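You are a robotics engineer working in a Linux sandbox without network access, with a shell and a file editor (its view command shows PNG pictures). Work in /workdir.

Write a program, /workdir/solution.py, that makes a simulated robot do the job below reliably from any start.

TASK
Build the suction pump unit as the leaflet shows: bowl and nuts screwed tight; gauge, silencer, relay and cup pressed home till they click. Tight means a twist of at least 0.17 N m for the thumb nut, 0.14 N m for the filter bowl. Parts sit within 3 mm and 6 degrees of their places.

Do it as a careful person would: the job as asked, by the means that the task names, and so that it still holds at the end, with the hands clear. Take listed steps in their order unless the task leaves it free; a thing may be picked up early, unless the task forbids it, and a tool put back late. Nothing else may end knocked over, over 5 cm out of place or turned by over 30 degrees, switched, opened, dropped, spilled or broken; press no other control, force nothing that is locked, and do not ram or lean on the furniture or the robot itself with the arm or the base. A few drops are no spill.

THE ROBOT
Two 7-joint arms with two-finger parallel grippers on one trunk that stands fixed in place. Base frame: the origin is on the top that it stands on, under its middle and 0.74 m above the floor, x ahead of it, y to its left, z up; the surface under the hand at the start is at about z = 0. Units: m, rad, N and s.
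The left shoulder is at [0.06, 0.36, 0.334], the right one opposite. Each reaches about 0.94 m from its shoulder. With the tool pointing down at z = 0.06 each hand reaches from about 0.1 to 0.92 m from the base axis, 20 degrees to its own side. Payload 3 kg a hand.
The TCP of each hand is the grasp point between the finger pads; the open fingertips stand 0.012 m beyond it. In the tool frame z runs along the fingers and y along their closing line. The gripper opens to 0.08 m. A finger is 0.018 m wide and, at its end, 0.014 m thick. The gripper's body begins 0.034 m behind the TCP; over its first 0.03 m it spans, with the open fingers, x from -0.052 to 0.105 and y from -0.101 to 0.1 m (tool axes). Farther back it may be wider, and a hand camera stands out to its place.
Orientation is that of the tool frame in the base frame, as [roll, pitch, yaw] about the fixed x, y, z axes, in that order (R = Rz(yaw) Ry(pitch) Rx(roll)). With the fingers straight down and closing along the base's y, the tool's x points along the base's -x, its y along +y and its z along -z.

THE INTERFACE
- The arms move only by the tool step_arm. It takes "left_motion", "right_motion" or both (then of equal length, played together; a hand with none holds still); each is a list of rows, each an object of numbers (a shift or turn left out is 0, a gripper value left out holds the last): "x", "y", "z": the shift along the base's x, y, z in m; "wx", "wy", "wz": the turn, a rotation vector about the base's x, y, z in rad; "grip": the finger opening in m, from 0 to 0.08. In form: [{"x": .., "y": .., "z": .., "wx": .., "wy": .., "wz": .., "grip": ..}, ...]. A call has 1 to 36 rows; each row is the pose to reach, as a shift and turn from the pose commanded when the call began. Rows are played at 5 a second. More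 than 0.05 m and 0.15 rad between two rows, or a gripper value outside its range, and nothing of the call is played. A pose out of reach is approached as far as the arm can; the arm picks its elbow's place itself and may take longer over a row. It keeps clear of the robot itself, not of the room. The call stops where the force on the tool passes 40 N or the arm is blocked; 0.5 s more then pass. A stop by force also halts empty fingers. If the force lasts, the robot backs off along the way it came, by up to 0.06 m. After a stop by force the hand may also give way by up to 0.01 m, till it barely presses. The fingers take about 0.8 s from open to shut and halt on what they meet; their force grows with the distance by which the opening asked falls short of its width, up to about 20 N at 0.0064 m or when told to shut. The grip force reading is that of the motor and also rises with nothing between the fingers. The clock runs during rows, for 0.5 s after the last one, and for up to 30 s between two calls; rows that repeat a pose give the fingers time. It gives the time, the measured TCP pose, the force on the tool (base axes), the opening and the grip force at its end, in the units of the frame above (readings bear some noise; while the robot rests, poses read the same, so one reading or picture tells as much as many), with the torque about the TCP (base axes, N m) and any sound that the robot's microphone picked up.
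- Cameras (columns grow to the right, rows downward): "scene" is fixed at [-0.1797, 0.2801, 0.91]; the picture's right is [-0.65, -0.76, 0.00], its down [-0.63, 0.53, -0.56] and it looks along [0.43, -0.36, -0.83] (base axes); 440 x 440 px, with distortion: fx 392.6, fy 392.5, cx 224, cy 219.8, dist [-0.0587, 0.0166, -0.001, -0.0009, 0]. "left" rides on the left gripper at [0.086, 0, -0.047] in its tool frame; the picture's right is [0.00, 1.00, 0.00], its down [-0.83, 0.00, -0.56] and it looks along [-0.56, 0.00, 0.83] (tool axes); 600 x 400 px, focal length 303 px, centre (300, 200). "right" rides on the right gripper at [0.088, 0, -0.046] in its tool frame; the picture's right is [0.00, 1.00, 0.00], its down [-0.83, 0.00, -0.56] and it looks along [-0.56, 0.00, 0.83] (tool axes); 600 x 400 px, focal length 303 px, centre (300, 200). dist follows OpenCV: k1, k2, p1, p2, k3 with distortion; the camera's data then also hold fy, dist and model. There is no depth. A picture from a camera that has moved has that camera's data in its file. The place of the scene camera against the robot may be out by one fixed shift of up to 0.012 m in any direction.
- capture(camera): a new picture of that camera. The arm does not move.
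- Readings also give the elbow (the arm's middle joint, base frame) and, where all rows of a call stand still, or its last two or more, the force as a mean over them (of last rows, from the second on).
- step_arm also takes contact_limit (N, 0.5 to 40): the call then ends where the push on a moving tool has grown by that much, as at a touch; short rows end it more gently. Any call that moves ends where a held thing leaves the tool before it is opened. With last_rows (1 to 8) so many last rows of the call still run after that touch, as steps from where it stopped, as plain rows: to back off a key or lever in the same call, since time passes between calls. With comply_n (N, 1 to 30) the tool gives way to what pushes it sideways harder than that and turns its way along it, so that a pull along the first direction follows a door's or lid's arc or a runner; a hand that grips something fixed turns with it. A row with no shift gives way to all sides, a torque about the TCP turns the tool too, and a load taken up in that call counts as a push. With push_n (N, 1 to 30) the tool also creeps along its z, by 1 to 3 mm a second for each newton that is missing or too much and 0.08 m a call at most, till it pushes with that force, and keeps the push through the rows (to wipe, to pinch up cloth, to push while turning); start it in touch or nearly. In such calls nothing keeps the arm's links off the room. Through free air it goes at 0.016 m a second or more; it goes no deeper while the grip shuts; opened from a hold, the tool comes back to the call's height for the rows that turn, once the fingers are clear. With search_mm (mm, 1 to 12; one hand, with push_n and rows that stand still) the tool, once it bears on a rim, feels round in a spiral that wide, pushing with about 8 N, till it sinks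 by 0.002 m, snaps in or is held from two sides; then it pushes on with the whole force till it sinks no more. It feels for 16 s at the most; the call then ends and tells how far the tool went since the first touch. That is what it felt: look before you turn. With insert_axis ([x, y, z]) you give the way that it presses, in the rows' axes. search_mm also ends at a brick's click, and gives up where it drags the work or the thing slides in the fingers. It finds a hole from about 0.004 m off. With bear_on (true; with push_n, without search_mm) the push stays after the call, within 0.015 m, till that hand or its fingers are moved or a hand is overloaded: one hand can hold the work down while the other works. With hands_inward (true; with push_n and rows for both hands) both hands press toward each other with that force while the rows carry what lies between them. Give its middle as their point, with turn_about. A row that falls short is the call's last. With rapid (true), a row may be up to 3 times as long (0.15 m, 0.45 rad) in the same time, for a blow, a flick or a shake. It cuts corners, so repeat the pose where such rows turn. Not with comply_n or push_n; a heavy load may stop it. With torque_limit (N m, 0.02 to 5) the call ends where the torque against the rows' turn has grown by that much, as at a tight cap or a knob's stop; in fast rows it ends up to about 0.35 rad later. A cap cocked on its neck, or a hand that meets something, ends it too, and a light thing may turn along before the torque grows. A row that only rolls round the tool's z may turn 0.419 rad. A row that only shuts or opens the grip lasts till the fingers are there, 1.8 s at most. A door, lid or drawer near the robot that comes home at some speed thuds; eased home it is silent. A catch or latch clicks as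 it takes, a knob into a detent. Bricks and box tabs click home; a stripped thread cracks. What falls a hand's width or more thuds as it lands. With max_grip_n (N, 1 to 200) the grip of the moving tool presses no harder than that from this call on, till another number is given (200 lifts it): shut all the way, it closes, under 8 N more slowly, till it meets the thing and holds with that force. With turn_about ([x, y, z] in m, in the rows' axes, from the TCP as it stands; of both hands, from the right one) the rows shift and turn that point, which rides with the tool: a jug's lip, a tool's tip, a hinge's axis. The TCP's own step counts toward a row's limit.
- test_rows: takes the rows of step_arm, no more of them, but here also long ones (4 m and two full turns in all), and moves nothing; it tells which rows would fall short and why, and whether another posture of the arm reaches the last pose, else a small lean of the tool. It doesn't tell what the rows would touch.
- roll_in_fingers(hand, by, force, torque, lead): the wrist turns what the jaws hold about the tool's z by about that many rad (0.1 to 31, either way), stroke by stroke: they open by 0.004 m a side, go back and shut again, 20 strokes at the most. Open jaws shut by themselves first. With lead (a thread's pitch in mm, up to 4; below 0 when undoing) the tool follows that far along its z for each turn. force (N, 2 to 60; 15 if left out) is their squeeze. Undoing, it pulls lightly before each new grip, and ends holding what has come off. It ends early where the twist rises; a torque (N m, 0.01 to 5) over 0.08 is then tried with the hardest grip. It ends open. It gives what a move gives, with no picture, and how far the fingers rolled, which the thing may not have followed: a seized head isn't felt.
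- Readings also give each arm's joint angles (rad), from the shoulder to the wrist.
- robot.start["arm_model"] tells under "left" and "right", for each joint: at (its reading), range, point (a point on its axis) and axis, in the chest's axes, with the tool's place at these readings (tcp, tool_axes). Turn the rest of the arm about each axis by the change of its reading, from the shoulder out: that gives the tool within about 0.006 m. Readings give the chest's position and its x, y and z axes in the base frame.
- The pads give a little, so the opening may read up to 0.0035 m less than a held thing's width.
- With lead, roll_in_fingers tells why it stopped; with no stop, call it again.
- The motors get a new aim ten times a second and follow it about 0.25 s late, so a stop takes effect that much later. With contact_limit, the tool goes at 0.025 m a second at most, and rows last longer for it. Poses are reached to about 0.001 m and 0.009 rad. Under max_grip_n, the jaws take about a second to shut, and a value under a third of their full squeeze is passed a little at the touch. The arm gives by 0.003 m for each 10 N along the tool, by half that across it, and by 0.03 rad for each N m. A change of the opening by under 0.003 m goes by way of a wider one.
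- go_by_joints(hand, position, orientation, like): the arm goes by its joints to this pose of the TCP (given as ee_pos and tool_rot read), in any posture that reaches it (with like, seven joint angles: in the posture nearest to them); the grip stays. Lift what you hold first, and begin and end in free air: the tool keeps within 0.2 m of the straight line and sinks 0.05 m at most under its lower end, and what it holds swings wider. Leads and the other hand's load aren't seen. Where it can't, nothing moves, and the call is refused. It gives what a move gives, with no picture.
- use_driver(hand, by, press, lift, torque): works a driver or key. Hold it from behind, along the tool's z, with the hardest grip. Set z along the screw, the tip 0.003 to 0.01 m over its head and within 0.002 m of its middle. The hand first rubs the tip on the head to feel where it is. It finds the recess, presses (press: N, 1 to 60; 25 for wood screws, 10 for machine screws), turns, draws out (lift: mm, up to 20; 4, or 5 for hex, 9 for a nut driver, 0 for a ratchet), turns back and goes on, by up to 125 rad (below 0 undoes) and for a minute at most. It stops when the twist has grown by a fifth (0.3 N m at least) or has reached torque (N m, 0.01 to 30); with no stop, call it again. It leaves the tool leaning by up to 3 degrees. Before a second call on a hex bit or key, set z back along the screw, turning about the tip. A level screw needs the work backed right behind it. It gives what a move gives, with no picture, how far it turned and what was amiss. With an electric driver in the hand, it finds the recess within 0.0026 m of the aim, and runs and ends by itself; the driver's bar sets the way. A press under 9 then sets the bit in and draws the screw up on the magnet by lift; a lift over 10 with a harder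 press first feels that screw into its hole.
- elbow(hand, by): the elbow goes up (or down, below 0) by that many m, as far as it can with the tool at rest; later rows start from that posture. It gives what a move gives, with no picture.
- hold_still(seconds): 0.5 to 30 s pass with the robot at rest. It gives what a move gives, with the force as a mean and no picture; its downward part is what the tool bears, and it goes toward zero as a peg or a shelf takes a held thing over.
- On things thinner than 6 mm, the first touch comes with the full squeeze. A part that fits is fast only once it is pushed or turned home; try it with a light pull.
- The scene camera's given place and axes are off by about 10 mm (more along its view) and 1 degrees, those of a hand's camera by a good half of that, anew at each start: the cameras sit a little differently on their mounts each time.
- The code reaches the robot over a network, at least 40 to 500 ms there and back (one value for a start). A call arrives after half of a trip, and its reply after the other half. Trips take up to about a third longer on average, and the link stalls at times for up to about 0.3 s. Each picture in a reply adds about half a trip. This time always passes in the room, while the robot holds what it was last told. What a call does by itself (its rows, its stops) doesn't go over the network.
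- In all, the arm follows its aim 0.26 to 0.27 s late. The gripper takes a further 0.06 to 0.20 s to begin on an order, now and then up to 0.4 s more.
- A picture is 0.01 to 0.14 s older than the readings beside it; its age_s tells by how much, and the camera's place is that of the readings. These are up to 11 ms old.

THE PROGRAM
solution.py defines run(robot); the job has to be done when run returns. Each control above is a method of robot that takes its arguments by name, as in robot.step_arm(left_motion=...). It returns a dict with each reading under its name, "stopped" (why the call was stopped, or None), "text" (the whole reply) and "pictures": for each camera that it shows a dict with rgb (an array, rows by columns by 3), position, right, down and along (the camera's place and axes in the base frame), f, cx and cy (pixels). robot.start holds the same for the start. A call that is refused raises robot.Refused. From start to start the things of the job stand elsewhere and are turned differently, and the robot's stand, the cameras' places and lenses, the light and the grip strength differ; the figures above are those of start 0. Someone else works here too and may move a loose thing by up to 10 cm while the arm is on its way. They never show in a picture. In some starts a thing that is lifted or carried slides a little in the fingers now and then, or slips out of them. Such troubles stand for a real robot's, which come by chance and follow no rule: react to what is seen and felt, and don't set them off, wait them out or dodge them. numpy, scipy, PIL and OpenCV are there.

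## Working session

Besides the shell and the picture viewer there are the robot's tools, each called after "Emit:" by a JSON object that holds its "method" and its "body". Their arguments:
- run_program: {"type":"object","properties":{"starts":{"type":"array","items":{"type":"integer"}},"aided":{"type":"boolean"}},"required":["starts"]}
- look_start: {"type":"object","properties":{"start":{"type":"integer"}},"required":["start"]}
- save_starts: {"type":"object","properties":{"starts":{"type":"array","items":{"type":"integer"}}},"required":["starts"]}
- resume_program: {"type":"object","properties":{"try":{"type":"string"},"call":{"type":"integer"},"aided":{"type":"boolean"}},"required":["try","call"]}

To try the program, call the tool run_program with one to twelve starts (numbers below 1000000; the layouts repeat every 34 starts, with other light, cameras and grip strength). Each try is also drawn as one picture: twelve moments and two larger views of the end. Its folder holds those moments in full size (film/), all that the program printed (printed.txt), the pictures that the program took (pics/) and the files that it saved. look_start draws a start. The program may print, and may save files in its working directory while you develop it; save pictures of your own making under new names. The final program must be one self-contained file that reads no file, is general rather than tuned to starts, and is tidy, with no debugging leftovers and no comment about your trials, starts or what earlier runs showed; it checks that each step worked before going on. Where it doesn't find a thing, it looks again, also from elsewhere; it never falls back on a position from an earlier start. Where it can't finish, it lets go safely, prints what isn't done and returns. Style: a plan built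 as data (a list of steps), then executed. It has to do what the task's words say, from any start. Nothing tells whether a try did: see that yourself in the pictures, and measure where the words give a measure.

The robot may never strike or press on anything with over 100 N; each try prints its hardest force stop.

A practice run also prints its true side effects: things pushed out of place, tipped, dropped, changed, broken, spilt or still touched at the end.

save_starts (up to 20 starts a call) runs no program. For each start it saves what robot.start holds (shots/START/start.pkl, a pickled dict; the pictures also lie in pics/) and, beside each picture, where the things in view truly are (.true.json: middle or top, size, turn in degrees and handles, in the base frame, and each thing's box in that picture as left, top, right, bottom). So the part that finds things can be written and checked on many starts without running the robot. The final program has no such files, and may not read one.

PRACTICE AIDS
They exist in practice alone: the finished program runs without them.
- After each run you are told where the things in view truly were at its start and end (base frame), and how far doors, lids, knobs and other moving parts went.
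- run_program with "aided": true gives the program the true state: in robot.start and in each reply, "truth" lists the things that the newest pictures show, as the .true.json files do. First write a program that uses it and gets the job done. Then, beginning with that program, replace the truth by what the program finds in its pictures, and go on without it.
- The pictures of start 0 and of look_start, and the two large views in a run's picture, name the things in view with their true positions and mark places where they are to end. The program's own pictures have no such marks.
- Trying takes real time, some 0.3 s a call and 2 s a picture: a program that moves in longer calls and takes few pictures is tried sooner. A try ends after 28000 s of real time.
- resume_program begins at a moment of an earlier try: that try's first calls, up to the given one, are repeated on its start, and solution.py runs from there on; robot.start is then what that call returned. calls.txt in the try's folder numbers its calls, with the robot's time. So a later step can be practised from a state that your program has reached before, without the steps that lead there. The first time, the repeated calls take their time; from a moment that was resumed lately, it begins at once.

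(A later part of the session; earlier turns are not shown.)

```bash
cd /workdir; cat src/g_planner.py src/i_plan.py
```

```text
# ---------------------------------------------------------------- choosing grasps

CRUISE = 0.105
STANDOFF = 0.12
HANDOVER_COST = 3.0
MEETING_PLACES = np.array([(0.37, 0.0, 0.22), (0.42, 0.0, 0.29), (0.46, 0.03, 0.37)])
DIAL = np.arange(24) * np.pi / 12
STROKES = (2.5, 1.65, 1.05, 0.5)
cost_of = attrgetter('cost')


def span_of(points, tools):
    """The opening with which the fingers pass some points freely on their way along each tool's axis."""
    x, y, z = np.moveaxis(apply(inv(tools), points), -1, 0)
    return 2 * np.where((np.abs(x) < 0.0105) & (z < 0.013), np.abs(y), 0).max(-1) + 0.009


@dataclass(eq=False)
class Grasp:
    """How the tool holds a part: its pose in the part's frame, and the width between the pads."""
    shape: Shape
    pose: np.ndarray
    width: float
    cost: float = 0.0

    @property
    def slant(self):
        return angle_between(self.pose[:3, 2], -UP)

    @property
    def load(self):
        return apply(inv(self.pose), self.shape.corners)

    @cached_property
    def span(self):
        return max(float(span_of(self.shape.cloud, self.pose)), self.width + 0.009)


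@dataclass
class Approach:
    """Ways for a hand to come down to a grasp in a straight line: tool poses, and for each the posture high above it."""
    cost: float
    hand: str
    grasp: Grasp
    opening: float
    tools: list
    hovers: list


@dataclass
class Meeting:
    """A way to pass a part: the giver's posture, the taker's postures before it closes in, and the taker's grasp."""
    cost: float
    giving: np.ndarray
    taking: list
    grasp: Grasp


@cache
def grasps(kind):
    """The grasps that a kind of part allows, from above, aslant, from the side and from below."""
    found = []
    for (rank, (height, width, *phase)), slant, depth in product(enumerate(kind.holds), range(-165, 181, 15), (1, 4, 7)):
        pose = spin(np.radians(sum(phase))) @ frame(turn(1, np.radians(slant)) @ DOWN, height * MM * UP)
        grasp = Grasp(kind.shape, pose @ shift(0, 0, -depth * MM), width * MM, 0.2 * rank + 0.03 * depth)
        points, boxes = apply(inv(grasp.pose), kind.shape.cloud), hand_boxes(grasp.width + 0.002)
        if box_distance(boxes, points).min() > 0 and box_distance(boxes[:len(PALM_BOXES)], points).min() > 0.007:
            found.append(grasp)
    return found


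def spins(kind, count=24):
    """The turns about its axis that leave a part looking the same."""
    count = kind.sides or count
    return spin(np.arange(count) * 2 * np.pi / count)


def pinch(gaps, least, ample=0.008):
    """The cost of going through narrow gaps."""
    return np.where(gaps > least, 1.5 * np.maximum(0, 1 - gaps / ample) ** 2, np.inf)


def rise_from(bottom):
    return max(0.05, CRUISE - bottom)


def descent(space, grasp, tools, opening, rise, costs=0.0, ways=UP, turning=0.0):
    """The best approach to any of some tool poses, with room to roll on by so much there; None if there is none.

    The way of each pose is how the hand shifts, on drawing back, for each metre that it rises.
    """
    costs, ways = costs + space.stigma(tools), ways + np.zeros((len(tools), 3))
    wrists = apply(tools, [[0, 0, -0.207]])[:, 0] - BASES[space.hand] - 0.334 * UP
    gaps = np.where(np.isfinite(costs) & (norm(wrists) < 0.83), 1.0, -1.0)
    for height in (0, 0.012, 0.03, 0.06, rise):
        live = np.flatnonzero(gaps > 0.0008)
        if len(live):
            gaps[live] = np.minimum(gaps[live], space.hand_gap(shift(height * ways[live]) @ tools[live], opening, reach=0.008))
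    costs = costs + pinch(gaps, 0.0008)
    live = np.argsort(costs)[:min(300, np.isfinite(costs).sum())]
    which, q = space.solutions(tools[live])
    which, found = live[which], []
    prices = np.where(q[:, 6] + turning < space.limits[1, 6] - 0.04, costs[which], np.inf)
    for cost, k, posture in space.choices(which, q, prices, 16):
        line = follow(space.hand, posture, shift(np.outer([0.33, 0.67, 1], rise * ways[k])) @ tools[k])
        rolled = follow(space.hand, posture + turning * np.eye(7)[6], tools[k] @ spin(np.arange(turning, -0.01, -0.3)))
        if space.allows(np.vstack([line, rolled])):
            whirl = min(5, (np.abs(np.diff(line, axis=0, prepend=[posture])).max() / 0.25) ** 3)
            found.append((cost + whirl + max(0, space.strain(line[-1]) - space.strain(posture)), tools[k], line[-1]))
        if len(found) > 3 and cost > min(map(first, found)):
            break
    if not found:
        return None
    costs, tools, hovers = zip(*[one for one in sorted(found, key=first) if one[0] < min(map(first, found)) + 3])
    return Approach(costs[0], space.hand, grasp, opening, tools, hovers)


def cheapest(options):
    return min(filter(None, options), key=cost_of, default=None)


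@cache
def fine_hand_model(opening):
    fingers, rest = hand_boxes(opening, fingers_only=True), np.reshape(PALM_BOXES + WRIST_BOXES, (-1, 3, 2)) * MM
    return np.vstack([fingers, rest]), np.vstack([box_points(fingers, 0.003), box_points(rest, 0.01)])


def hands_gap(poses, opening, other_opening):
    """The least room between a hand and the other one at some poses in its tool frame."""
    (boxes, points), (other_boxes, other_points) = (fine_hand_model(round(o, 3)) for o in (opening, other_opening))
    return min(box_distance(boxes, apply(poses, other_points)).min(),
               box_distance(other_boxes, apply(inv(poses), points)).min())


@cache
def mates(kind, held, wanted):
    """The spins of a grasp by which a second hand can take a held part, the best first, each with its cost."""
    found, backs = [], shift(np.outer([0, 0.008, 0.016, 0.028, 0.045, 0.07], UP))
    for pose in spins(kind, 4) @ wanted.pose:
        relative = inv(held.pose) @ pose
        if relative[2, 2] < 0.4 and (gap := hands_gap(relative[None], held.width, wanted.span)) > 0.002:
            gap = min(gap, hands_gap(relative @ inv(backs), held.width, wanted.span),
                      hands_gap(backs @ relative, held.span, wanted.width))
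            if gap > 0.002:
                found.append((2 * pinch(gap, 0.002) + 0.3 * abs(relative[1, 1]), Grasp(kind.shape, pose, wanted.width)))
    return sorted(found, key=first)


class Planner:
    """Finds the best chain of grasps that takes a part to its seat: in one hand, or passed once or twice.

    Without a seat, the chain only has to end with the part upright in a hand.
    """

    def __init__(self, bench, part, seat=None, drop=0.0):
        self.bench, self.part, self.seat, self.drop, self.kind = bench, part, seat, drop, KINDS[part.name]
        self.others = bench.things(without=part)
        for name in ('space', 'picking', 'seating', 'meeting'):
            setattr(self, name, cache(getattr(self, name)))

    def space(self, hand, with_part=None):
        """A hand's surroundings, with the part where it lies, in its seat, or left out."""
        part = self.part.at(self.seat) if with_part == 'seated' else self.part
        return self.bench.space(hand, self.others + [part] * bool(with_part))

    def pick_poses(self, grasp):
        """The tool poses of a grasp on the loose part that do not lean too far, and the cost of each lean."""
        poses = [self.part.pose]
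        if self.kind.flips and abs(self.part.axis[2]) < 0.5:
            poses.append(flipped(self.part).pose)
        if not self.kind.sides:
            poses = [pose @ spin(np.arctan2(pose[2, 1], pose[2, 0])) for pose in poses]
        tools = np.vstack([pose @ spins(self.kind) @ grasp.pose for pose in poses])
        lean, skew = angle_between(tools[:, :3, 2], -UP), np.abs(tools[:, 2, 1])
        fair = (lean < 0.9) & (skew < 0.55)
        return tools[fair], (lean[fair] / 0.6) ** 2 + 2 * skew[fair] ** 2

    def picking(self, hand, grasp):
        tools, costs = self.pick_poses(grasp)
        space, rise = self.space(hand, 'lying'), rise_from(self.part.bottom)
        wide = descent(space, grasp, tools, min(grasp.span + 0.008, 0.08), rise, costs)
        if wide and wide.cost < costs.min() + 0.9:
            return wide
        return cheapest([wide, descent(space, grasp, tools, grasp.span - 0.001, rise, costs + 0.1)])

    def seating(self, hand, grasp):
        if self.seat is None:
            return Approach(0.0, hand, grasp, grasp.span, [], []) if grasp.slant < 0.1 else None
        options = []
        for drop in {0.0, self.drop}:
            tools = shift(drop * UP) @ self.seat @ spins(self.kind) @ grasp.pose
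            shut = self.space(hand).hand_gap(tools, grasp.width, reach=0.002)
            costs = np.where(shut > 0.0008, (grasp.slant / 0.52) ** 2 + 150 * drop, np.inf)
            rise = rise_from(self.seat[2, 3] + drop)
            options.append(descent(self.space(hand, 'seated'), grasp, tools, grasp.span - 0.002, rise, costs))
        return cheapest(options)

    def rough_poses(self, height, yaw, lean, skew, depth):
        """Tool poses with a point of the part's axis between the pads, their openings, and what lean and misfit cost."""
        rots = turn(2, yaw) @ turn(1, lean) @ turn(0, skew) @ DOWN
        inset = np.c_[np.tanh(9 * rots[:, 2, 0]) * (depth - 0.003), 0 * depth, -depth]
        tools = frame(rots, apply(self.part.pose, np.outer(height, UP))) @ shift(inset)
        spans = np.hstack([span_of(self.part.cloud(), some) for some in np.array_split(tools, 20)])
        closing = np.abs(rots[:, :, 1] @ self.part.pose[:3, :3])
        square = closing.max(1) if self.kind.sides else np.maximum(closing[:, 2], norm(closing[:, :2]))
        costs = (np.arccos(square.clip(0, 1)) / 0.35) ** 2 + (lean / 0.7) ** 2 + 4 * skew ** 2 + (depth / 0.007) ** 3
        return tools, np.ceil(spans / 0.004) * 0.004, costs

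    def ways_out(self, tools):
        """Upright and slanting ways to draw the part out: each one's tool pose, its shift per rise, and its cost."""
        which, veer = lattice(range(len(tools)), (0, 0.45, -0.45, 0.85, -0.85)).T
        sides = tools[which.astype(int), :3, 1]
        ways = np.einsum('nij,nj->ni', rotmat(veer[:, None] * sides), UP - sides * sides[:, 2:])
        ways, cloud = ways / ways[:, 2:], self.part.cloud()
        passed = cloud[::len(cloud) // 80] + np.multiply.outer([0.012, 0.025, 0.04, 0.06], ways)[:, :, None]
        room = cKDTree(self.space('right').points).query(passed, distance_upper_bound=0.004)[0].min((0, 2))
        return which.astype(int), ways, np.where((room < 0.004) & (veer != 0), np.inf, veer ** 2)

    def snatching(self):
        """The best rough pick, good only for moving the part aside, or None. The search closes in on near misses."""
        part, random, best = self.part, np.random.default_rng(0), None
        heights = [part.shape.middle[2]] + [hold[0] * MM for hold in self.kind.holds[:2]]
        heading = np.arctan2(*part.pose[1::-1, 2 if abs(part.axis[2]) < 0.95 else 0])
        trials = lattice(heights, heading + DIAL, ticks(1.3, 0.26), (0, 0.25, -0.25), (0.003, 0.007, 0.0093))
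        for _ in range(5):
            tools, openings, costs = self.rough_poses(*trials.T)
            gaps = np.full(len(tools), -1.0)
            for opening in np.unique(openings[openings < 0.081]):
                live = np.flatnonzero((openings == opening) & (costs < (best.cost - 0.3 if best else 9)))
                gaps[live] = self.space('right', 'lying').hand_gap(tools[live], opening, reach=0.008)
                live = live[gaps[live] > 0.0008]
                live = live[np.argsort(costs[live])[:150]]
                for hand in HANDS if len(live) else ():
                    which, ways, prices = self.ways_out(tools[live])
                    best = cheapest([best, descent(self.space(hand, 'lying'), None, tools[live[which]], opening,
                                                   rise_from(part.bottom), costs[live[which]] + prices, ways)])
            if best and best.cost < 4:
                break
            trials = trials[np.argsort(0.0003 * costs - gaps)[:120]].repeat(20, 0)
            trials += random.normal(0, (0.002, 0.1, 0.08, 0.06, 0.001), trials.shape)
            trials = trials.clip((min(heights), -9, -1.4, -0.4, 0.002), (max(heights), 12, 1.4, 0.4, 0.0095))
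        return best

    def meeting(self, giver, held, wanted):
        taker, side = OTHER[giver], 1 if giver == 'right' else -1
        for price, grasp in mates(self.kind, held, wanted)[:2]:
            relative = inv(held.pose) @ grasp.pose
            across = unit(UP - relative[:3, 2])
            ahead = unit(np.cross(across, np.cross(UP + relative[:3, 2] + [1e-3, 0, 0], across)))
            level = np.diag([-side, side, -1]) @ np.array([np.cross(across, ahead), across, ahead])
            place, yaw, roll, pitch = lattice(range(len(MEETING_PLACES)), (0, 0.45, -0.45), (0, 0.4, -0.4), HEADINGS).T
            givers = frame(turn(2, yaw) @ turn(0, roll) @ turn(1, pitch) @ level, MEETING_PLACES[place.astype(int)])
            fair = np.flatnonzero(np.maximum(givers[:, 2, 2], (givers @ relative)[:, 2, 2]) < 0.2)
            costs = 0.2 * place[fair]
            for hand, tools in ((giver, givers[fair]), (taker, givers[fair] @ relative @ shift(0, 0, -STANDOFF))):
                which, q = self.space(hand).solutions(tools, 0.35)
                least = np.full(len(fair), np.inf)
                np.minimum.at(least, which, self.space(hand).strain(q))
                costs += least
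            for k in np.argsort(costs)[:12]:
                if postures := self.meeting_postures(giver, held, givers[fair[k]], givers[fair[k]] @ relative):
                    return Meeting(price + costs[k] / 2, *postures, grasp)
        return None

    def meeting_postures(self, giver, held, giving, taking):
        """Postures from which the giver can draw back and the taker can close in, or None."""
        postures = [None]
        for hand, start, way in ((giver, giving, -STANDOFF), (OTHER[giver], taking @ shift(0, 0, -STANDOFF), STANDOFF)):
            space = self.bench.space(hand, self.others, postures[0], transit=True)
            alone = self.bench.space(hand, self.others, transit=True)
            line = start @ shift(np.outer([0, 0.33, 0.67, 1], way * UP))
            if space.hand_gap(line[:1], 0.06)[0] < 0.015 or alone.hand_gap(line, 0.06, held.load).min() < 0.015:
                return None
            lines = [follow(hand, q, line) for _, _, q in space.choices(*space.solutions(line[:1]), 0, 4, 0.025)]
            postures = [q[0] for q in lines if alone.allows(q)]
            if not postures:
                return None
            if hand == giver:
                offered = postures[0]
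        return offered, postures

    def chains(self, held):
        """Each hand that may begin, with the grasps that follow one another and the least that they cost."""
        every = grasps(self.kind)
        upright = [g for g in every if g.slant < 0.3]
        sideways = [g for g in every if round(np.degrees(g.slant)) in (90, 135, 180)]
        tails = [()] + [(g,) for g in upright] + [(a, b) for a in sideways for b in upright if b.slant < 0.1]
        prices = [sum(g.cost + HANDOVER_COST for g in tail) + sum((g.slant / 0.52) ** 2 for g in tail[-1:]) for tail in tails]
        if held:
            starts = [(0, held.hand, held.grasp)]
        else:
            starts = [(g.cost + costs.min(), hand, g) for g in every if len(costs := self.pick_poses(g)[1]) for hand in HANDS]
        return sorted(((cost + (price if tail else (slant / 0.52) ** 2), hand, (grasp, *tail))
                       for cost, hand, grasp in starts for slant in [grasp.slant]
                       for price, tail in zip(prices, tails) if tail or slant < 0.85), key=first)

    def best(self, held=None):
        """The moves of the cheapest chain, if any: a pick unless the part is held, the meetings, and the seating."""
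        best, least = None, np.inf
        for bound, hand, chain in self.chains(held):
            if bound + 1.0 >= least:
                break
            hands = [hand, OTHER[hand], hand][:len(chain)]
            passes = list(zip(hands, chain, chain[1:]))
            if not (last := self.seating(hands[-1], chain[-1])) or not (held or self.picking(hand, chain[0])):
                continue
            moves = [] if held else [self.picking(hand, chain[0])]
            cost = sum(m.cost for m in moves + [last]) + sum(g.cost for g in chain) + HANDOVER_COST * len(passes)
            if cost + 0.5 >= least or not all(mates(self.kind, a, b) for _, a, b in passes):
                continue
            if cost + sum(mates(self.kind, a, b)[0][0] + 0.8 for _, a, b in passes) < least:
                meetings = [self.meeting(*one) for one in passes]
                if all(meetings) and (cost := cost + sum(m.cost for m in meetings)) < least:
                    best, least = moves + meetings + [last], cost
        return best

    def from_above(self, height, opening, turning=0.0):
        """The best approach to a height on the seated part's axis, with room to turn the hand by so much; or None."""
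        options, grasp = [], Grasp(self.kind.shape, frame(DOWN, height * UP), opening)
        for hand in HANDS:
            space, tools = self.space(hand), self.seat @ spin(DIAL) @ grasp.pose
            gaps = space.hand_gap(tools, opening, reach=0.008)
            swept = np.min([np.roll(gaps, k) for k in range(int(np.ceil(turning / 0.265)) + 1)], 0)
            options.append(descent(space, grasp, tools, opening, rise_from(self.seat[2, 3]), pinch(swept, 0.0003), turning=turning))
        return cheapest(options)

    def screwing(self, height, opening):
        """The best approach for turning the seated part and the stroke that it leaves room for, or None."""
        options = []
        for price, (lift, stroke) in enumerate(product((0, 0.003), STROKES)):
            if all(price + 0.5 < option[0] for option in options):
                if approach := self.from_above(height + lift, opening, stroke):
                    options.append((price + approach.cost, approach, stroke))
        return min(options, key=first)[1:] if options else None


# ---------------------------------------------------------------- the job

NUT = dict(finish='screw', pitch=1, grip=15, torque=0.25)
PLAN = [
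    Step('rubber pad', NEST, entry=27, rest=9, home=9, drop=10),
    Step('vacuum pump', NEST, entry=27, rest=21, home=21),
    Step('clamp plate', NEST, entry=77, rest=42.4, home=42.4),
    Step('thumb nut', STUD_A, entry=63.3, rest=53.4, home=47.4, **NUT),
    Step('thumb nut', STUD_B, entry=63.3, rest=53.4, home=47.4, **NUT),
    Step('valve coil', VALVE, entry=81.5, rest=36.6, home=36.6),
    Step('filter element', FILTER, entry=48, rest=32.8, home=32.8),
    Step('thumb nut', VALVE, entry=81.5, rest=72.5, home=66.6, **NUT),
    Step('filter bowl', FILTER, entry=62.5, rest=31.3, home=25.4, finish='screw', pitch=2, grip=34, torque=0.22),
    Step('bronze silencer', VENT, entry=31.6, rest=19, home=15.3, finish='press'),
    Step('vacuum gauge', PORT, entry=33.3, rest=20.5, home=17.4, finish='press'),
    Step('suction cup', BARB, entry=42, rest=35.5, home=33.2, finish='press'),
    Step('relay', SOCKET, entry=24.2, rest=19.3, home=19.3, finish='press')]


def run(robot):
    fitter, left = Fitter(robot, [step.part for step in PLAN]), list(PLAN)
    try:
        fitter.persist(fitter.bench.survey)
        while left:
            fitter.carry_out(left[0])
            left.pop(0)
    except Trouble as trouble:
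        print(f'Stopped: {trouble}. Not done: ' + ', '.join(step.part for step in left))
    for tidy in (fitter.set_down, partial(fitter.bench.park, 'left'), partial(fitter.bench.park, 'right')):
        try:
            tidy()
        except Trouble as trouble:
            print(f'While clearing the hands: {trouble}.')
    if not left:
        print('The pump unit is built.')
```

```bash
cd /workdir; cat src/h_skills.py
```

```text
# ---------------------------------------------------------------- handling the parts

ATTEMPTS = 8
PATIENCE = 1500
GRIP_SPREAD = np.array([0.0007, 0.0002, 0.001, 0.015, 0.025, 0.02])


@dataclass
class Step:
    """A part that goes to a site of the chassis, and how it is made fast there.

    The heights are those of its underside, in millimetres: where it enters, where it comes to rest, and at home.
    Where the fingers have no room, it may be let go by as much as drop above its rest.
    A part with a thread is gripped at grip above its home and turned until it takes the torque.
    """
    part: str
    site: tuple
    entry: float
    rest: float
    home: float
    finish: str = 'leave'
    drop: float = 0.0
    pitch: float = 0.0
    grip: float = 0.0
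    torque: float = 0.0

    def seat(self, height):
        return shift(np.array([*self.site, height]) * MM)


@dataclass
class Hold:
    """A part in a hand, a rotation of the tool at which it can be laid down, and how often it failed to go on."""
    hand: str
    name: str
    grasp: Grasp
    lie: np.ndarray
    failures: int = 0


class Fitter:
    """Carries out the steps, checks each, and tries again where one did not work."""

    def __init__(self, robot, parts):
        self.body = Body(robot)
        self.bench = Bench(self.body, parts)
        self.exits, self.doubted, self.staged, self.placed = {}, [], [], None

    def persist(self, action):
        """Tries something until it works, so many times and for so many seconds at most."""
        deadline = self.body.reading['clock'] + PATIENCE
        for shunned in self.bench.shunned.values():
            shunned.clear()
        for attempt in range(1, ATTEMPTS + 1):
            try:
                return action()
            except Trouble:
                self.recover()
                if attempt == ATTEMPTS or self.body.reading['clock'] > deadline:
                    raise

    def carry_out(self, step):
        def go_on():
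            if self.placed is None:
                self.bring(step)
            getattr(self, step.finish)(step)

        self.placed, self.body.clicks = None, 0
        self.persist(go_on)

    def bring(self, step):
        """Gets a part from wherever it is on to its site, planning afresh after every move."""
        bench = self.bench
        for _ in range(10):
            part = self.held_part() if bench.held else bench.find(step.part)
            seat = bench.chassis.pose @ step.seat(step.rest)
            moves = Planner(bench, part, seat, step.drop * MM).best(bench.held)
            if not moves and (bench.held.grasp.slant > 0.85 if bench.held else part.axis[2] < -0.5):
                moves = Planner(bench, part).best(bench.held)
            if not moves:
                self.set_down() if bench.held else self.make_room(part, seat)
            elif not bench.held:
                self.pick(part, moves[0])
            elif isinstance(moves[0], Meeting):
                self.hand_over(moves[0])
            elif self.insert(step, moves[0]):
                return
        self.set_down()
        raise Trouble(f'the {step.part} could not be brought to its site')

    def make_room(self, part, seat):
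        """Moves one loose part to a free spot: the one that is wanted, or else one that is near it or near its seat."""
        bench = self.bench
        fresh = [t for t in bench.loose() if all(norm(t.centre - spot) > 0.04 for spot in self.staged)]
        focus = part.centre if part in fresh else seat[:3, 3]
        near = [t for t in fresh if norm(t.centre - focus) < 0.14]
        for lead in sorted(near, key=lambda t: norm(t.centre - focus) - t.centre[2]):
            leads = [t for t in bench.loose() if t.name == lead.name and overlap(t, lead)]
            for thing in [part] if lead is part else bench.examine(leads[0]) if leads else ():
                if approach := Planner(bench, thing).snatching():
                    self.pick(thing, approach)
                    return self.set_down()
        self.staged.clear()
        raise Trouble(f'the hands have no room at the {part.name}')

    # ---- going in and drawing back

    def hover(self, approach):
        """Brings a hand high above one of the tool poses of an approach, and tells which pose that is."""
        bench, body, hand = self.bench, self.body, approach.hand
        bench.park(OTHER[hand])
        if not bench.held:
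            body.grip(hand, approach.opening)
        k = bench.travel(hand, approach.hovers, bench.held.grasp.load if bench.held else None)
        tool, top = approach.tools[k], forward(hand, approach.hovers[k])[7, :3, 3]
        if not body.reaches(hand, tool):
            self.balk(hand, tool, 'the arm cannot go down there')
        self.exits[hand] = top, unit(top - tool[:3, 3])
        return tool

    def balk(self, hand, tool, reason):
        """Gives up a tool pose, so that the next plan takes another one if it can."""
        way = between(self.body.pose(hand), tool, [0.3, 0.6, 1])
        self.bench.shunned[hand].append(follow(hand, self.body.joints(hand), way)[-1])
        raise Trouble(reason)

    def come_down(self, hand, tool):
        if self.body.glide(hand, shift(0.025 * self.exits[hand][1]) @ tool, 6):
            self.body.glide(hand, tool, 4, 0.003)
        if norm((self.body.pose(hand) - tool)[:3, 3]) > 0.004:
            self.balk(hand, tool, 'the hand met something on its way down')

    def withdraw(self, hand):
        """Draws a hand back the way it came in, giving way sideways if it catches."""
        if hand in self.exits:
            body, (top, way) = self.body, self.exits.pop(hand)
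            pose = shift(max(0, (top - body.pose(hand)[:3, 3]) @ way) * way) @ body.pose(hand)
            if not body.glide(hand, pose, 10) and not body.glide(hand, pose, 20):
                if body.call('step_arm', **body.motion(hand, pose, 0.004), comply_n=3)['stopped']:
                    raise Trouble(f'the {hand} hand is caught')

    def recover(self):
        """Takes both hands back into free air."""
        for hand in HANDS:
            with suppress(Trouble):
                self.withdraw(hand)

    # ---- the part in the hand

    def held_part(self):
        held = self.bench.held
        return Thing(held.name, held.grasp.shape, self.body.pose(held.hand) @ inv(held.grasp.pose))

    def close_on(self, hand, part, tool, width=None):
        """Shuts a hand that stands at about a tool pose on a part, and tells the grasp that this gives.

        The pads centre the part; along them it stays where it was.
        """
        body, opening = self.body, self.body.opening(hand)
        body.grip(hand, 0)
        width = width or max(body.opening(hand) + 0.001, 0.007)
        if not -0.0048 < body.opening(hand) - width < 0.003:
            body.grip(hand, opening)
            self.balk(hand, tool, f'the fingers missed the {part.name}')
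        miss = apply(inv(body.pose(hand)), tool[:3, 3])
        return Grasp(part.shape, inv(part.pose) @ tool @ shift(-miss * [1, 0, 1]), width)

    def feel(self):
        """Checks that the part is still between the pads as it was."""
        held, opening = self.bench.held, self.body.opening(self.bench.held.hand)
        if opening < 0.002:
            self.bench.last_seen[held.name] = self.held_part().centre * [1, 1, 0]
            self.bench.held = None
            self.withdraw(held.hand)
            self.body.grip(held.hand, 0.06)
            raise Trouble(f'the {held.name} slipped out of the fingers')
        if abs(opening - held.grasp.width + 0.001) > 0.0045:
            held.grasp = Grasp(held.grasp.shape, held.grasp.pose, opening + 0.001)
            self.recover()
            self.set_down()
            raise Trouble(f'the {held.name} turned in the fingers')

    def regard(self, views):
        """Measures afresh how the part sits between the pads, and tells how far it had slid.

        The likeliest case counts most: it is as it was, it has sunk, or, as only two pictures tell, it has turned.
        """
        held, belief = self.bench.held, self.held_part()
        kind, tool = KINDS[held.name], self.body.pose(held.hand)
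        ray, closing = unit(belief.centre - views[0].eye), tool[:3, 1]
        sinking = np.outer(np.arange(0.002, 0.016, 0.0004), closing * closing[2] - UP)
        cases = [(1.15, 1, [belief.pose]), (1.08, 1.5, search(kind, views, belief.pose[None], sinking)[0])]
        if len(views) > 1:
            depth, angle = lattice(ticks(0.012, 0.002), ticks(0.65, 0.05)).T
            shifted = shift(np.outer(depth, ray)) @ about(tool[:3, 3], rotmat(np.outer(angle, closing))) @ belief.pose
            cases.append((1, 4, search(kind, views, shifted, np.outer(ticks(0.012, 0.0004), np.cross(ray, closing)), 3)[0]))
        options = []
        for credit, slack, poses in cases:
            for pose in poses:
                prior = pose, GRIP_SPREAD * [slack, 1, slack, 1, slack, 1] * (1 if views[1:] else 0.3), tool[:3, :3]
                part = fit(belief.at(pose), views, (4, 3, 2, 1.5), prior=prior)
                options.append((credit * agreement(part, views), part))
        part = max(options, key=first)[1]
        held.grasp = Grasp(part.shape, inv(part.pose) @ tool, held.grasp.width)
        return norm(part.cloud() - belief.cloud()).max()

    # ---- picking, passing and putting down

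    def pick(self, part, approach):
        bench, hand = self.bench, approach.hand
        tool, view, others = self.hover(approach), bench.snap(hand), bench.things(without=part)
        lying = part.pose, [0.003, 0.003, 0.0005, 0.02, 0.02, 0.05], np.eye(3)
        seen = fit(part, [view], occluders=others, prior=lying)
        if merit(seen, [view]) > 0.2 and norm(seen.centre - part.centre) < 0.004:
            part, tool = part.at(shift(seen.centre - part.centre) @ part.pose), shift(seen.centre - part.centre) @ tool
        elif view.shows(part.centre[None], others, 20)[0] and all(norm(spot - part.centre) > 0.003 for spot in self.doubted):
            self.doubted.append(part.centre)
            bench.leads[part] = SURE
            bench.notice(view, [part.name])
            raise Trouble(f'the {part.name} is no longer where it was')
        self.come_down(hand, tool)
        if approach.grasp:
            part = part.at(tool @ inv(approach.grasp.pose))
        grasp = self.close_on(hand, part, tool, approach.grasp and approach.grasp.width)
        bench.held = Hold(hand, part.name, grasp, tool[:3, :3])
        bench.forget(part)
        self.withdraw(hand)
        self.feel()

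    def hand_over(self, meeting):
        bench, body, held = self.bench, self.body, self.bench.held
        giver, taker, grasp = held.hand, OTHER[held.hand], meeting.grasp
        bench.park(taker)
        body.grip(taker, grasp.span)
        bench.travel(giver, [meeting.giving], held.grasp.load)
        self.feel()
        bench.travel(taker, meeting.taking)
        self.exits[taker] = body.pose(taker)[:3, 3], -body.pose(taker)[:3, 2]
        body.glide(taker, self.held_part().pose @ grasp.pose @ shift(0, 0, -0.06), 6)
        self.feel()
        self.regard([bench.snap(giver), bench.snap(taker)])
        tool = self.held_part().pose @ grasp.pose
        if hands_gap((inv(held.grasp.pose) @ grasp.pose)[None], held.grasp.width, grasp.span) < 0.001:
            raise Trouble(f'the {held.name} slid too far for the other hand to take it')
        if body.reaches(taker, tool) and body.glide(taker, tool @ shift(0, 0, -0.028), 5):
            body.glide(taker, tool, 5, 0.003)
        if norm((body.pose(taker) - tool)[:3, 3]) > 0.004:
            self.balk(taker, tool, 'the hands could not meet')
        grasp = self.close_on(taker, self.held_part(), tool, grasp.width)
        bench.held = Hold(taker, held.name, grasp, grasp.pose[:3, :3] if grasp.slant < 0.85 else DOWN)
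        body.grip(giver, held.grasp.span)
        back = -body.pose(giver)[:3, 2]
        self.exits = {giver: (body.pose(giver)[:3, 3] + STANDOFF * back, back)}
        self.withdraw(giver)
        bench.park(giver)
        self.feel()

    def set_down(self):
        """Lays a held part on a free spot of the bench, from where it can be picked up anew."""
        bench, body, held = self.bench, self.body, self.bench.held
        if not held:
            return
        opening, space, options = min(held.grasp.span + 0.004, 0.08), bench.space(held.hand, bench.things()), []
        for spots, (price, rot) in product(np.array_split(bench.free_spots(held.name)[:400:4], 5), enumerate((held.lie, DOWN))):
            reach = -(np.vstack([held.grasp.load, box_points(hand_boxes(opening), 1)]) @ rot[2]).min()
            tools = frame(turn(2, HEADINGS) @ rot, spots[:, None] + (reach + 0.004) * UP).reshape(-1, 4, 4)
            costs = 4 * price + 0.1 * np.arange(len(spots)).repeat(len(HEADINGS))
            options.append(descent(space, held.grasp, tools, opening, CRUISE, costs))
            if price and any(options):
                break
        else:
            raise Trouble(f'there is no room to put the {held.name} down')
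        tool = self.hover(cheapest(options))
        if body.glide(held.hand, shift(0, 0, 0.02) @ tool, 3):
            body.glide(held.hand, shift(0, 0, -0.007) @ tool, 2, 0.0015)
        body.grip(held.hand, opening)
        self.staged.append(self.held_part().centre)
        bench.leads[self.held_part()], bench.held = 1.0, None
        self.withdraw(held.hand)

    # ---- fitting

    def insert(self, step, approach):
        """Lowers the held part on to its site, feeling round if it lands on a rim. False if it needs a new plan."""
        bench, body, hand = self.bench, self.body, approach.hand
        tool = self.hover(approach)
        seat = inv(bench.chassis.pose) @ tool @ inv(approach.grasp.pose)
        self.feel()
        views = bench.both_views(self.held_part().centre)
        self.feel()
        if max(self.regard(views), bench.refit_chassis(views, [self.held_part()])) > 0.003:
            return False
        tool, depth = bench.chassis.pose @ seat @ bench.held.grasp.pose, step.entry * MM - seat[2, 3]
        overshoot = 0.003 * (seat[2, 3] < (step.rest + 1) * MM)

        def gap():
            return 0.0 if body.clicks else self.held_part().pose[2, 3] - seat[2, 3]

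        if body.glide(hand, shift((depth + 0.006) * UP) @ tool, 5):
            body.glide(hand, shift(-overshoot * UP) @ tool, 4, 0.0015)
            for before in (gap() for _ in range(2)):
                if before > depth / 2:
                    body.grope(hand)
                if gap() > before - 0.002:
                    break
        self.feel()
        if gap() > depth / 2:
            bench.held.failures += 1
            self.withdraw(hand)
            if bench.held.failures > 2:
                self.set_down()
            raise Trouble(f'the {step.part} would not go on')
        for limit in (10, 18, 26) if step.finish == 'press' else ():
            if not body.clicks:
                body.nudge(hand, ((step.home - 10) * MM - self.held_part().pose[2, 3]) * UP, limit, 0.001)
        body.grip(hand, approach.opening)
        self.placed, bench.held = Thing(step.part, approach.grasp.shape, seat), None
        bench.fitted.append(self.placed)
        self.withdraw(hand)
        self.measure(step, hand)
        return True

    def measure(self, step, hand):
        """Looks at the part on its site and notes its height. If it does not sit there, it counts as loose again."""
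        bench, placed = self.bench, self.placed
        views = [bench.snap(hand)]
        views += filter(None, [bench.look(apply(bench.chassis.pose, placed.centre), 0.17, 0.85, unlike=views)])
        bench.refit_chassis(views)
        site, others = bench.chassis.pose @ placed.pose, bench.assembly(without=placed)
        heights = np.arange(step.home - 3, step.entry + 2) * MM - site[2, 3]
        pose = search(KINDS[step.part], views, shift(np.outer(heights, UP)) @ site, np.zeros((1, 3)))[0][0]
        sitting = pose, [0.002, 0.002, 0.005, 0.1, 0.1, 0.1], np.eye(3)
        part = fit(placed.at(pose), views, (3, 2, 1.5), FREE, others, prior=sitting)

        def sits(thing):
            return (norm((thing.pose - site)[:2, 3]) < 0.0028 and angle_between(thing.axis, UP) < 0.09
                    and step.home - 3 < thing.pose[2, 3] / MM < step.rest + step.drop + 3)

        if agreement(part, views, others) < 0.4 or not sits(part):
            bench.fitted.remove(placed)
            bench.leads[part], self.placed = 1.0, None
            studied = bench.examine(part)
            if not studied or not sits(part := studied[0]):
                self.body.clicks = 0
                raise Trouble(f'the {step.part} does not sit on its site')
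            bench.forget(part)
            bench.fitted.append(placed)
        placed.pose[2, 3], self.placed = part.pose[2, 3] if step.finish != 'leave' else step.home * MM, placed

    def leave(self, step):
        """A part that only lies in its place needs nothing more."""

    def press(self, step):
        """Presses a part home with the shut fingertips, unless it has clicked home already."""
        bench, body = self.bench, self.body
        if body.clicks:
            return
        planner = Planner(bench, self.placed, bench.chassis.pose @ step.seat(step.home))
        if not (approach := planner.from_above(self.placed.shape.corners[:, 2].max() + 0.0135, 0.002)):
            raise Trouble(f'there is no room to press the {step.part}')
        hand, tool = approach.hand, self.hover(approach)
        body.glide(hand, shift(0, 0, self.placed.pose[2, 3] - step.home * MM + 0.004) @ tool, 5)
        body.glide(hand, shift(0, 0, -0.014) @ tool, 30, 0.001)
        self.withdraw(hand)
        body.grip(hand, 0.06)
        self.measure(step, hand)
        if not body.clicks and self.placed.pose[2, 3] / MM > step.home + 1.2:
            raise Trouble(f'the {step.part} has not clicked home')

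    def screw(self, step):
        """Runs a nut or the bowl down its thread with a light grip, then turns it on till it takes its torque."""
        bench, body, width = self.bench, self.body, KINDS[step.part].holds[0][1] * MM
        planner = Planner(bench, self.placed, bench.chassis.pose @ step.seat(step.home))
        if not (plan := planner.screwing(step.grip * MM, width + 0.0075)):
            raise Trouble(f'there is no room to turn the {step.part}')
        approach, stroke = plan
        hand, tool = approach.hand, self.hover(approach)
        self.come_down(hand, tool)
        if not (stroke := next((s for s in STROKES if s <= stroke and body.reaches(hand, tool @ spin(s))), None)):
            self.balk(hand, tool, f'the wrist cannot turn the {step.part}')
        wind, squeeze = partial(body.wind, hand, tool, approach.opening), 2.5 * step.torque / width
        strokes = int(2 * np.pi * (self.placed.pose[2, 3] / MM - step.home + 2) / step.pitch / stroke) + 2
        for left in range(strokes, -1, -1):
            if wind(stroke, width - 0.0045, 0.12) or not left:
                wind(min(stroke, 1), 0.0, 1.2 * step.torque, 0.05, squeeze)
                if tight := wind(min(stroke, 1), 0.0, step.torque, 0.05, squeeze):
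                    break
                squeeze = min(1.3 * squeeze, 50)
        self.withdraw(hand)
        self.measure(step, hand)
        if not tight or self.placed.pose[2, 3] / MM > step.home + 2.5:
            raise Trouble(f'the {step.part} is not tight')
```

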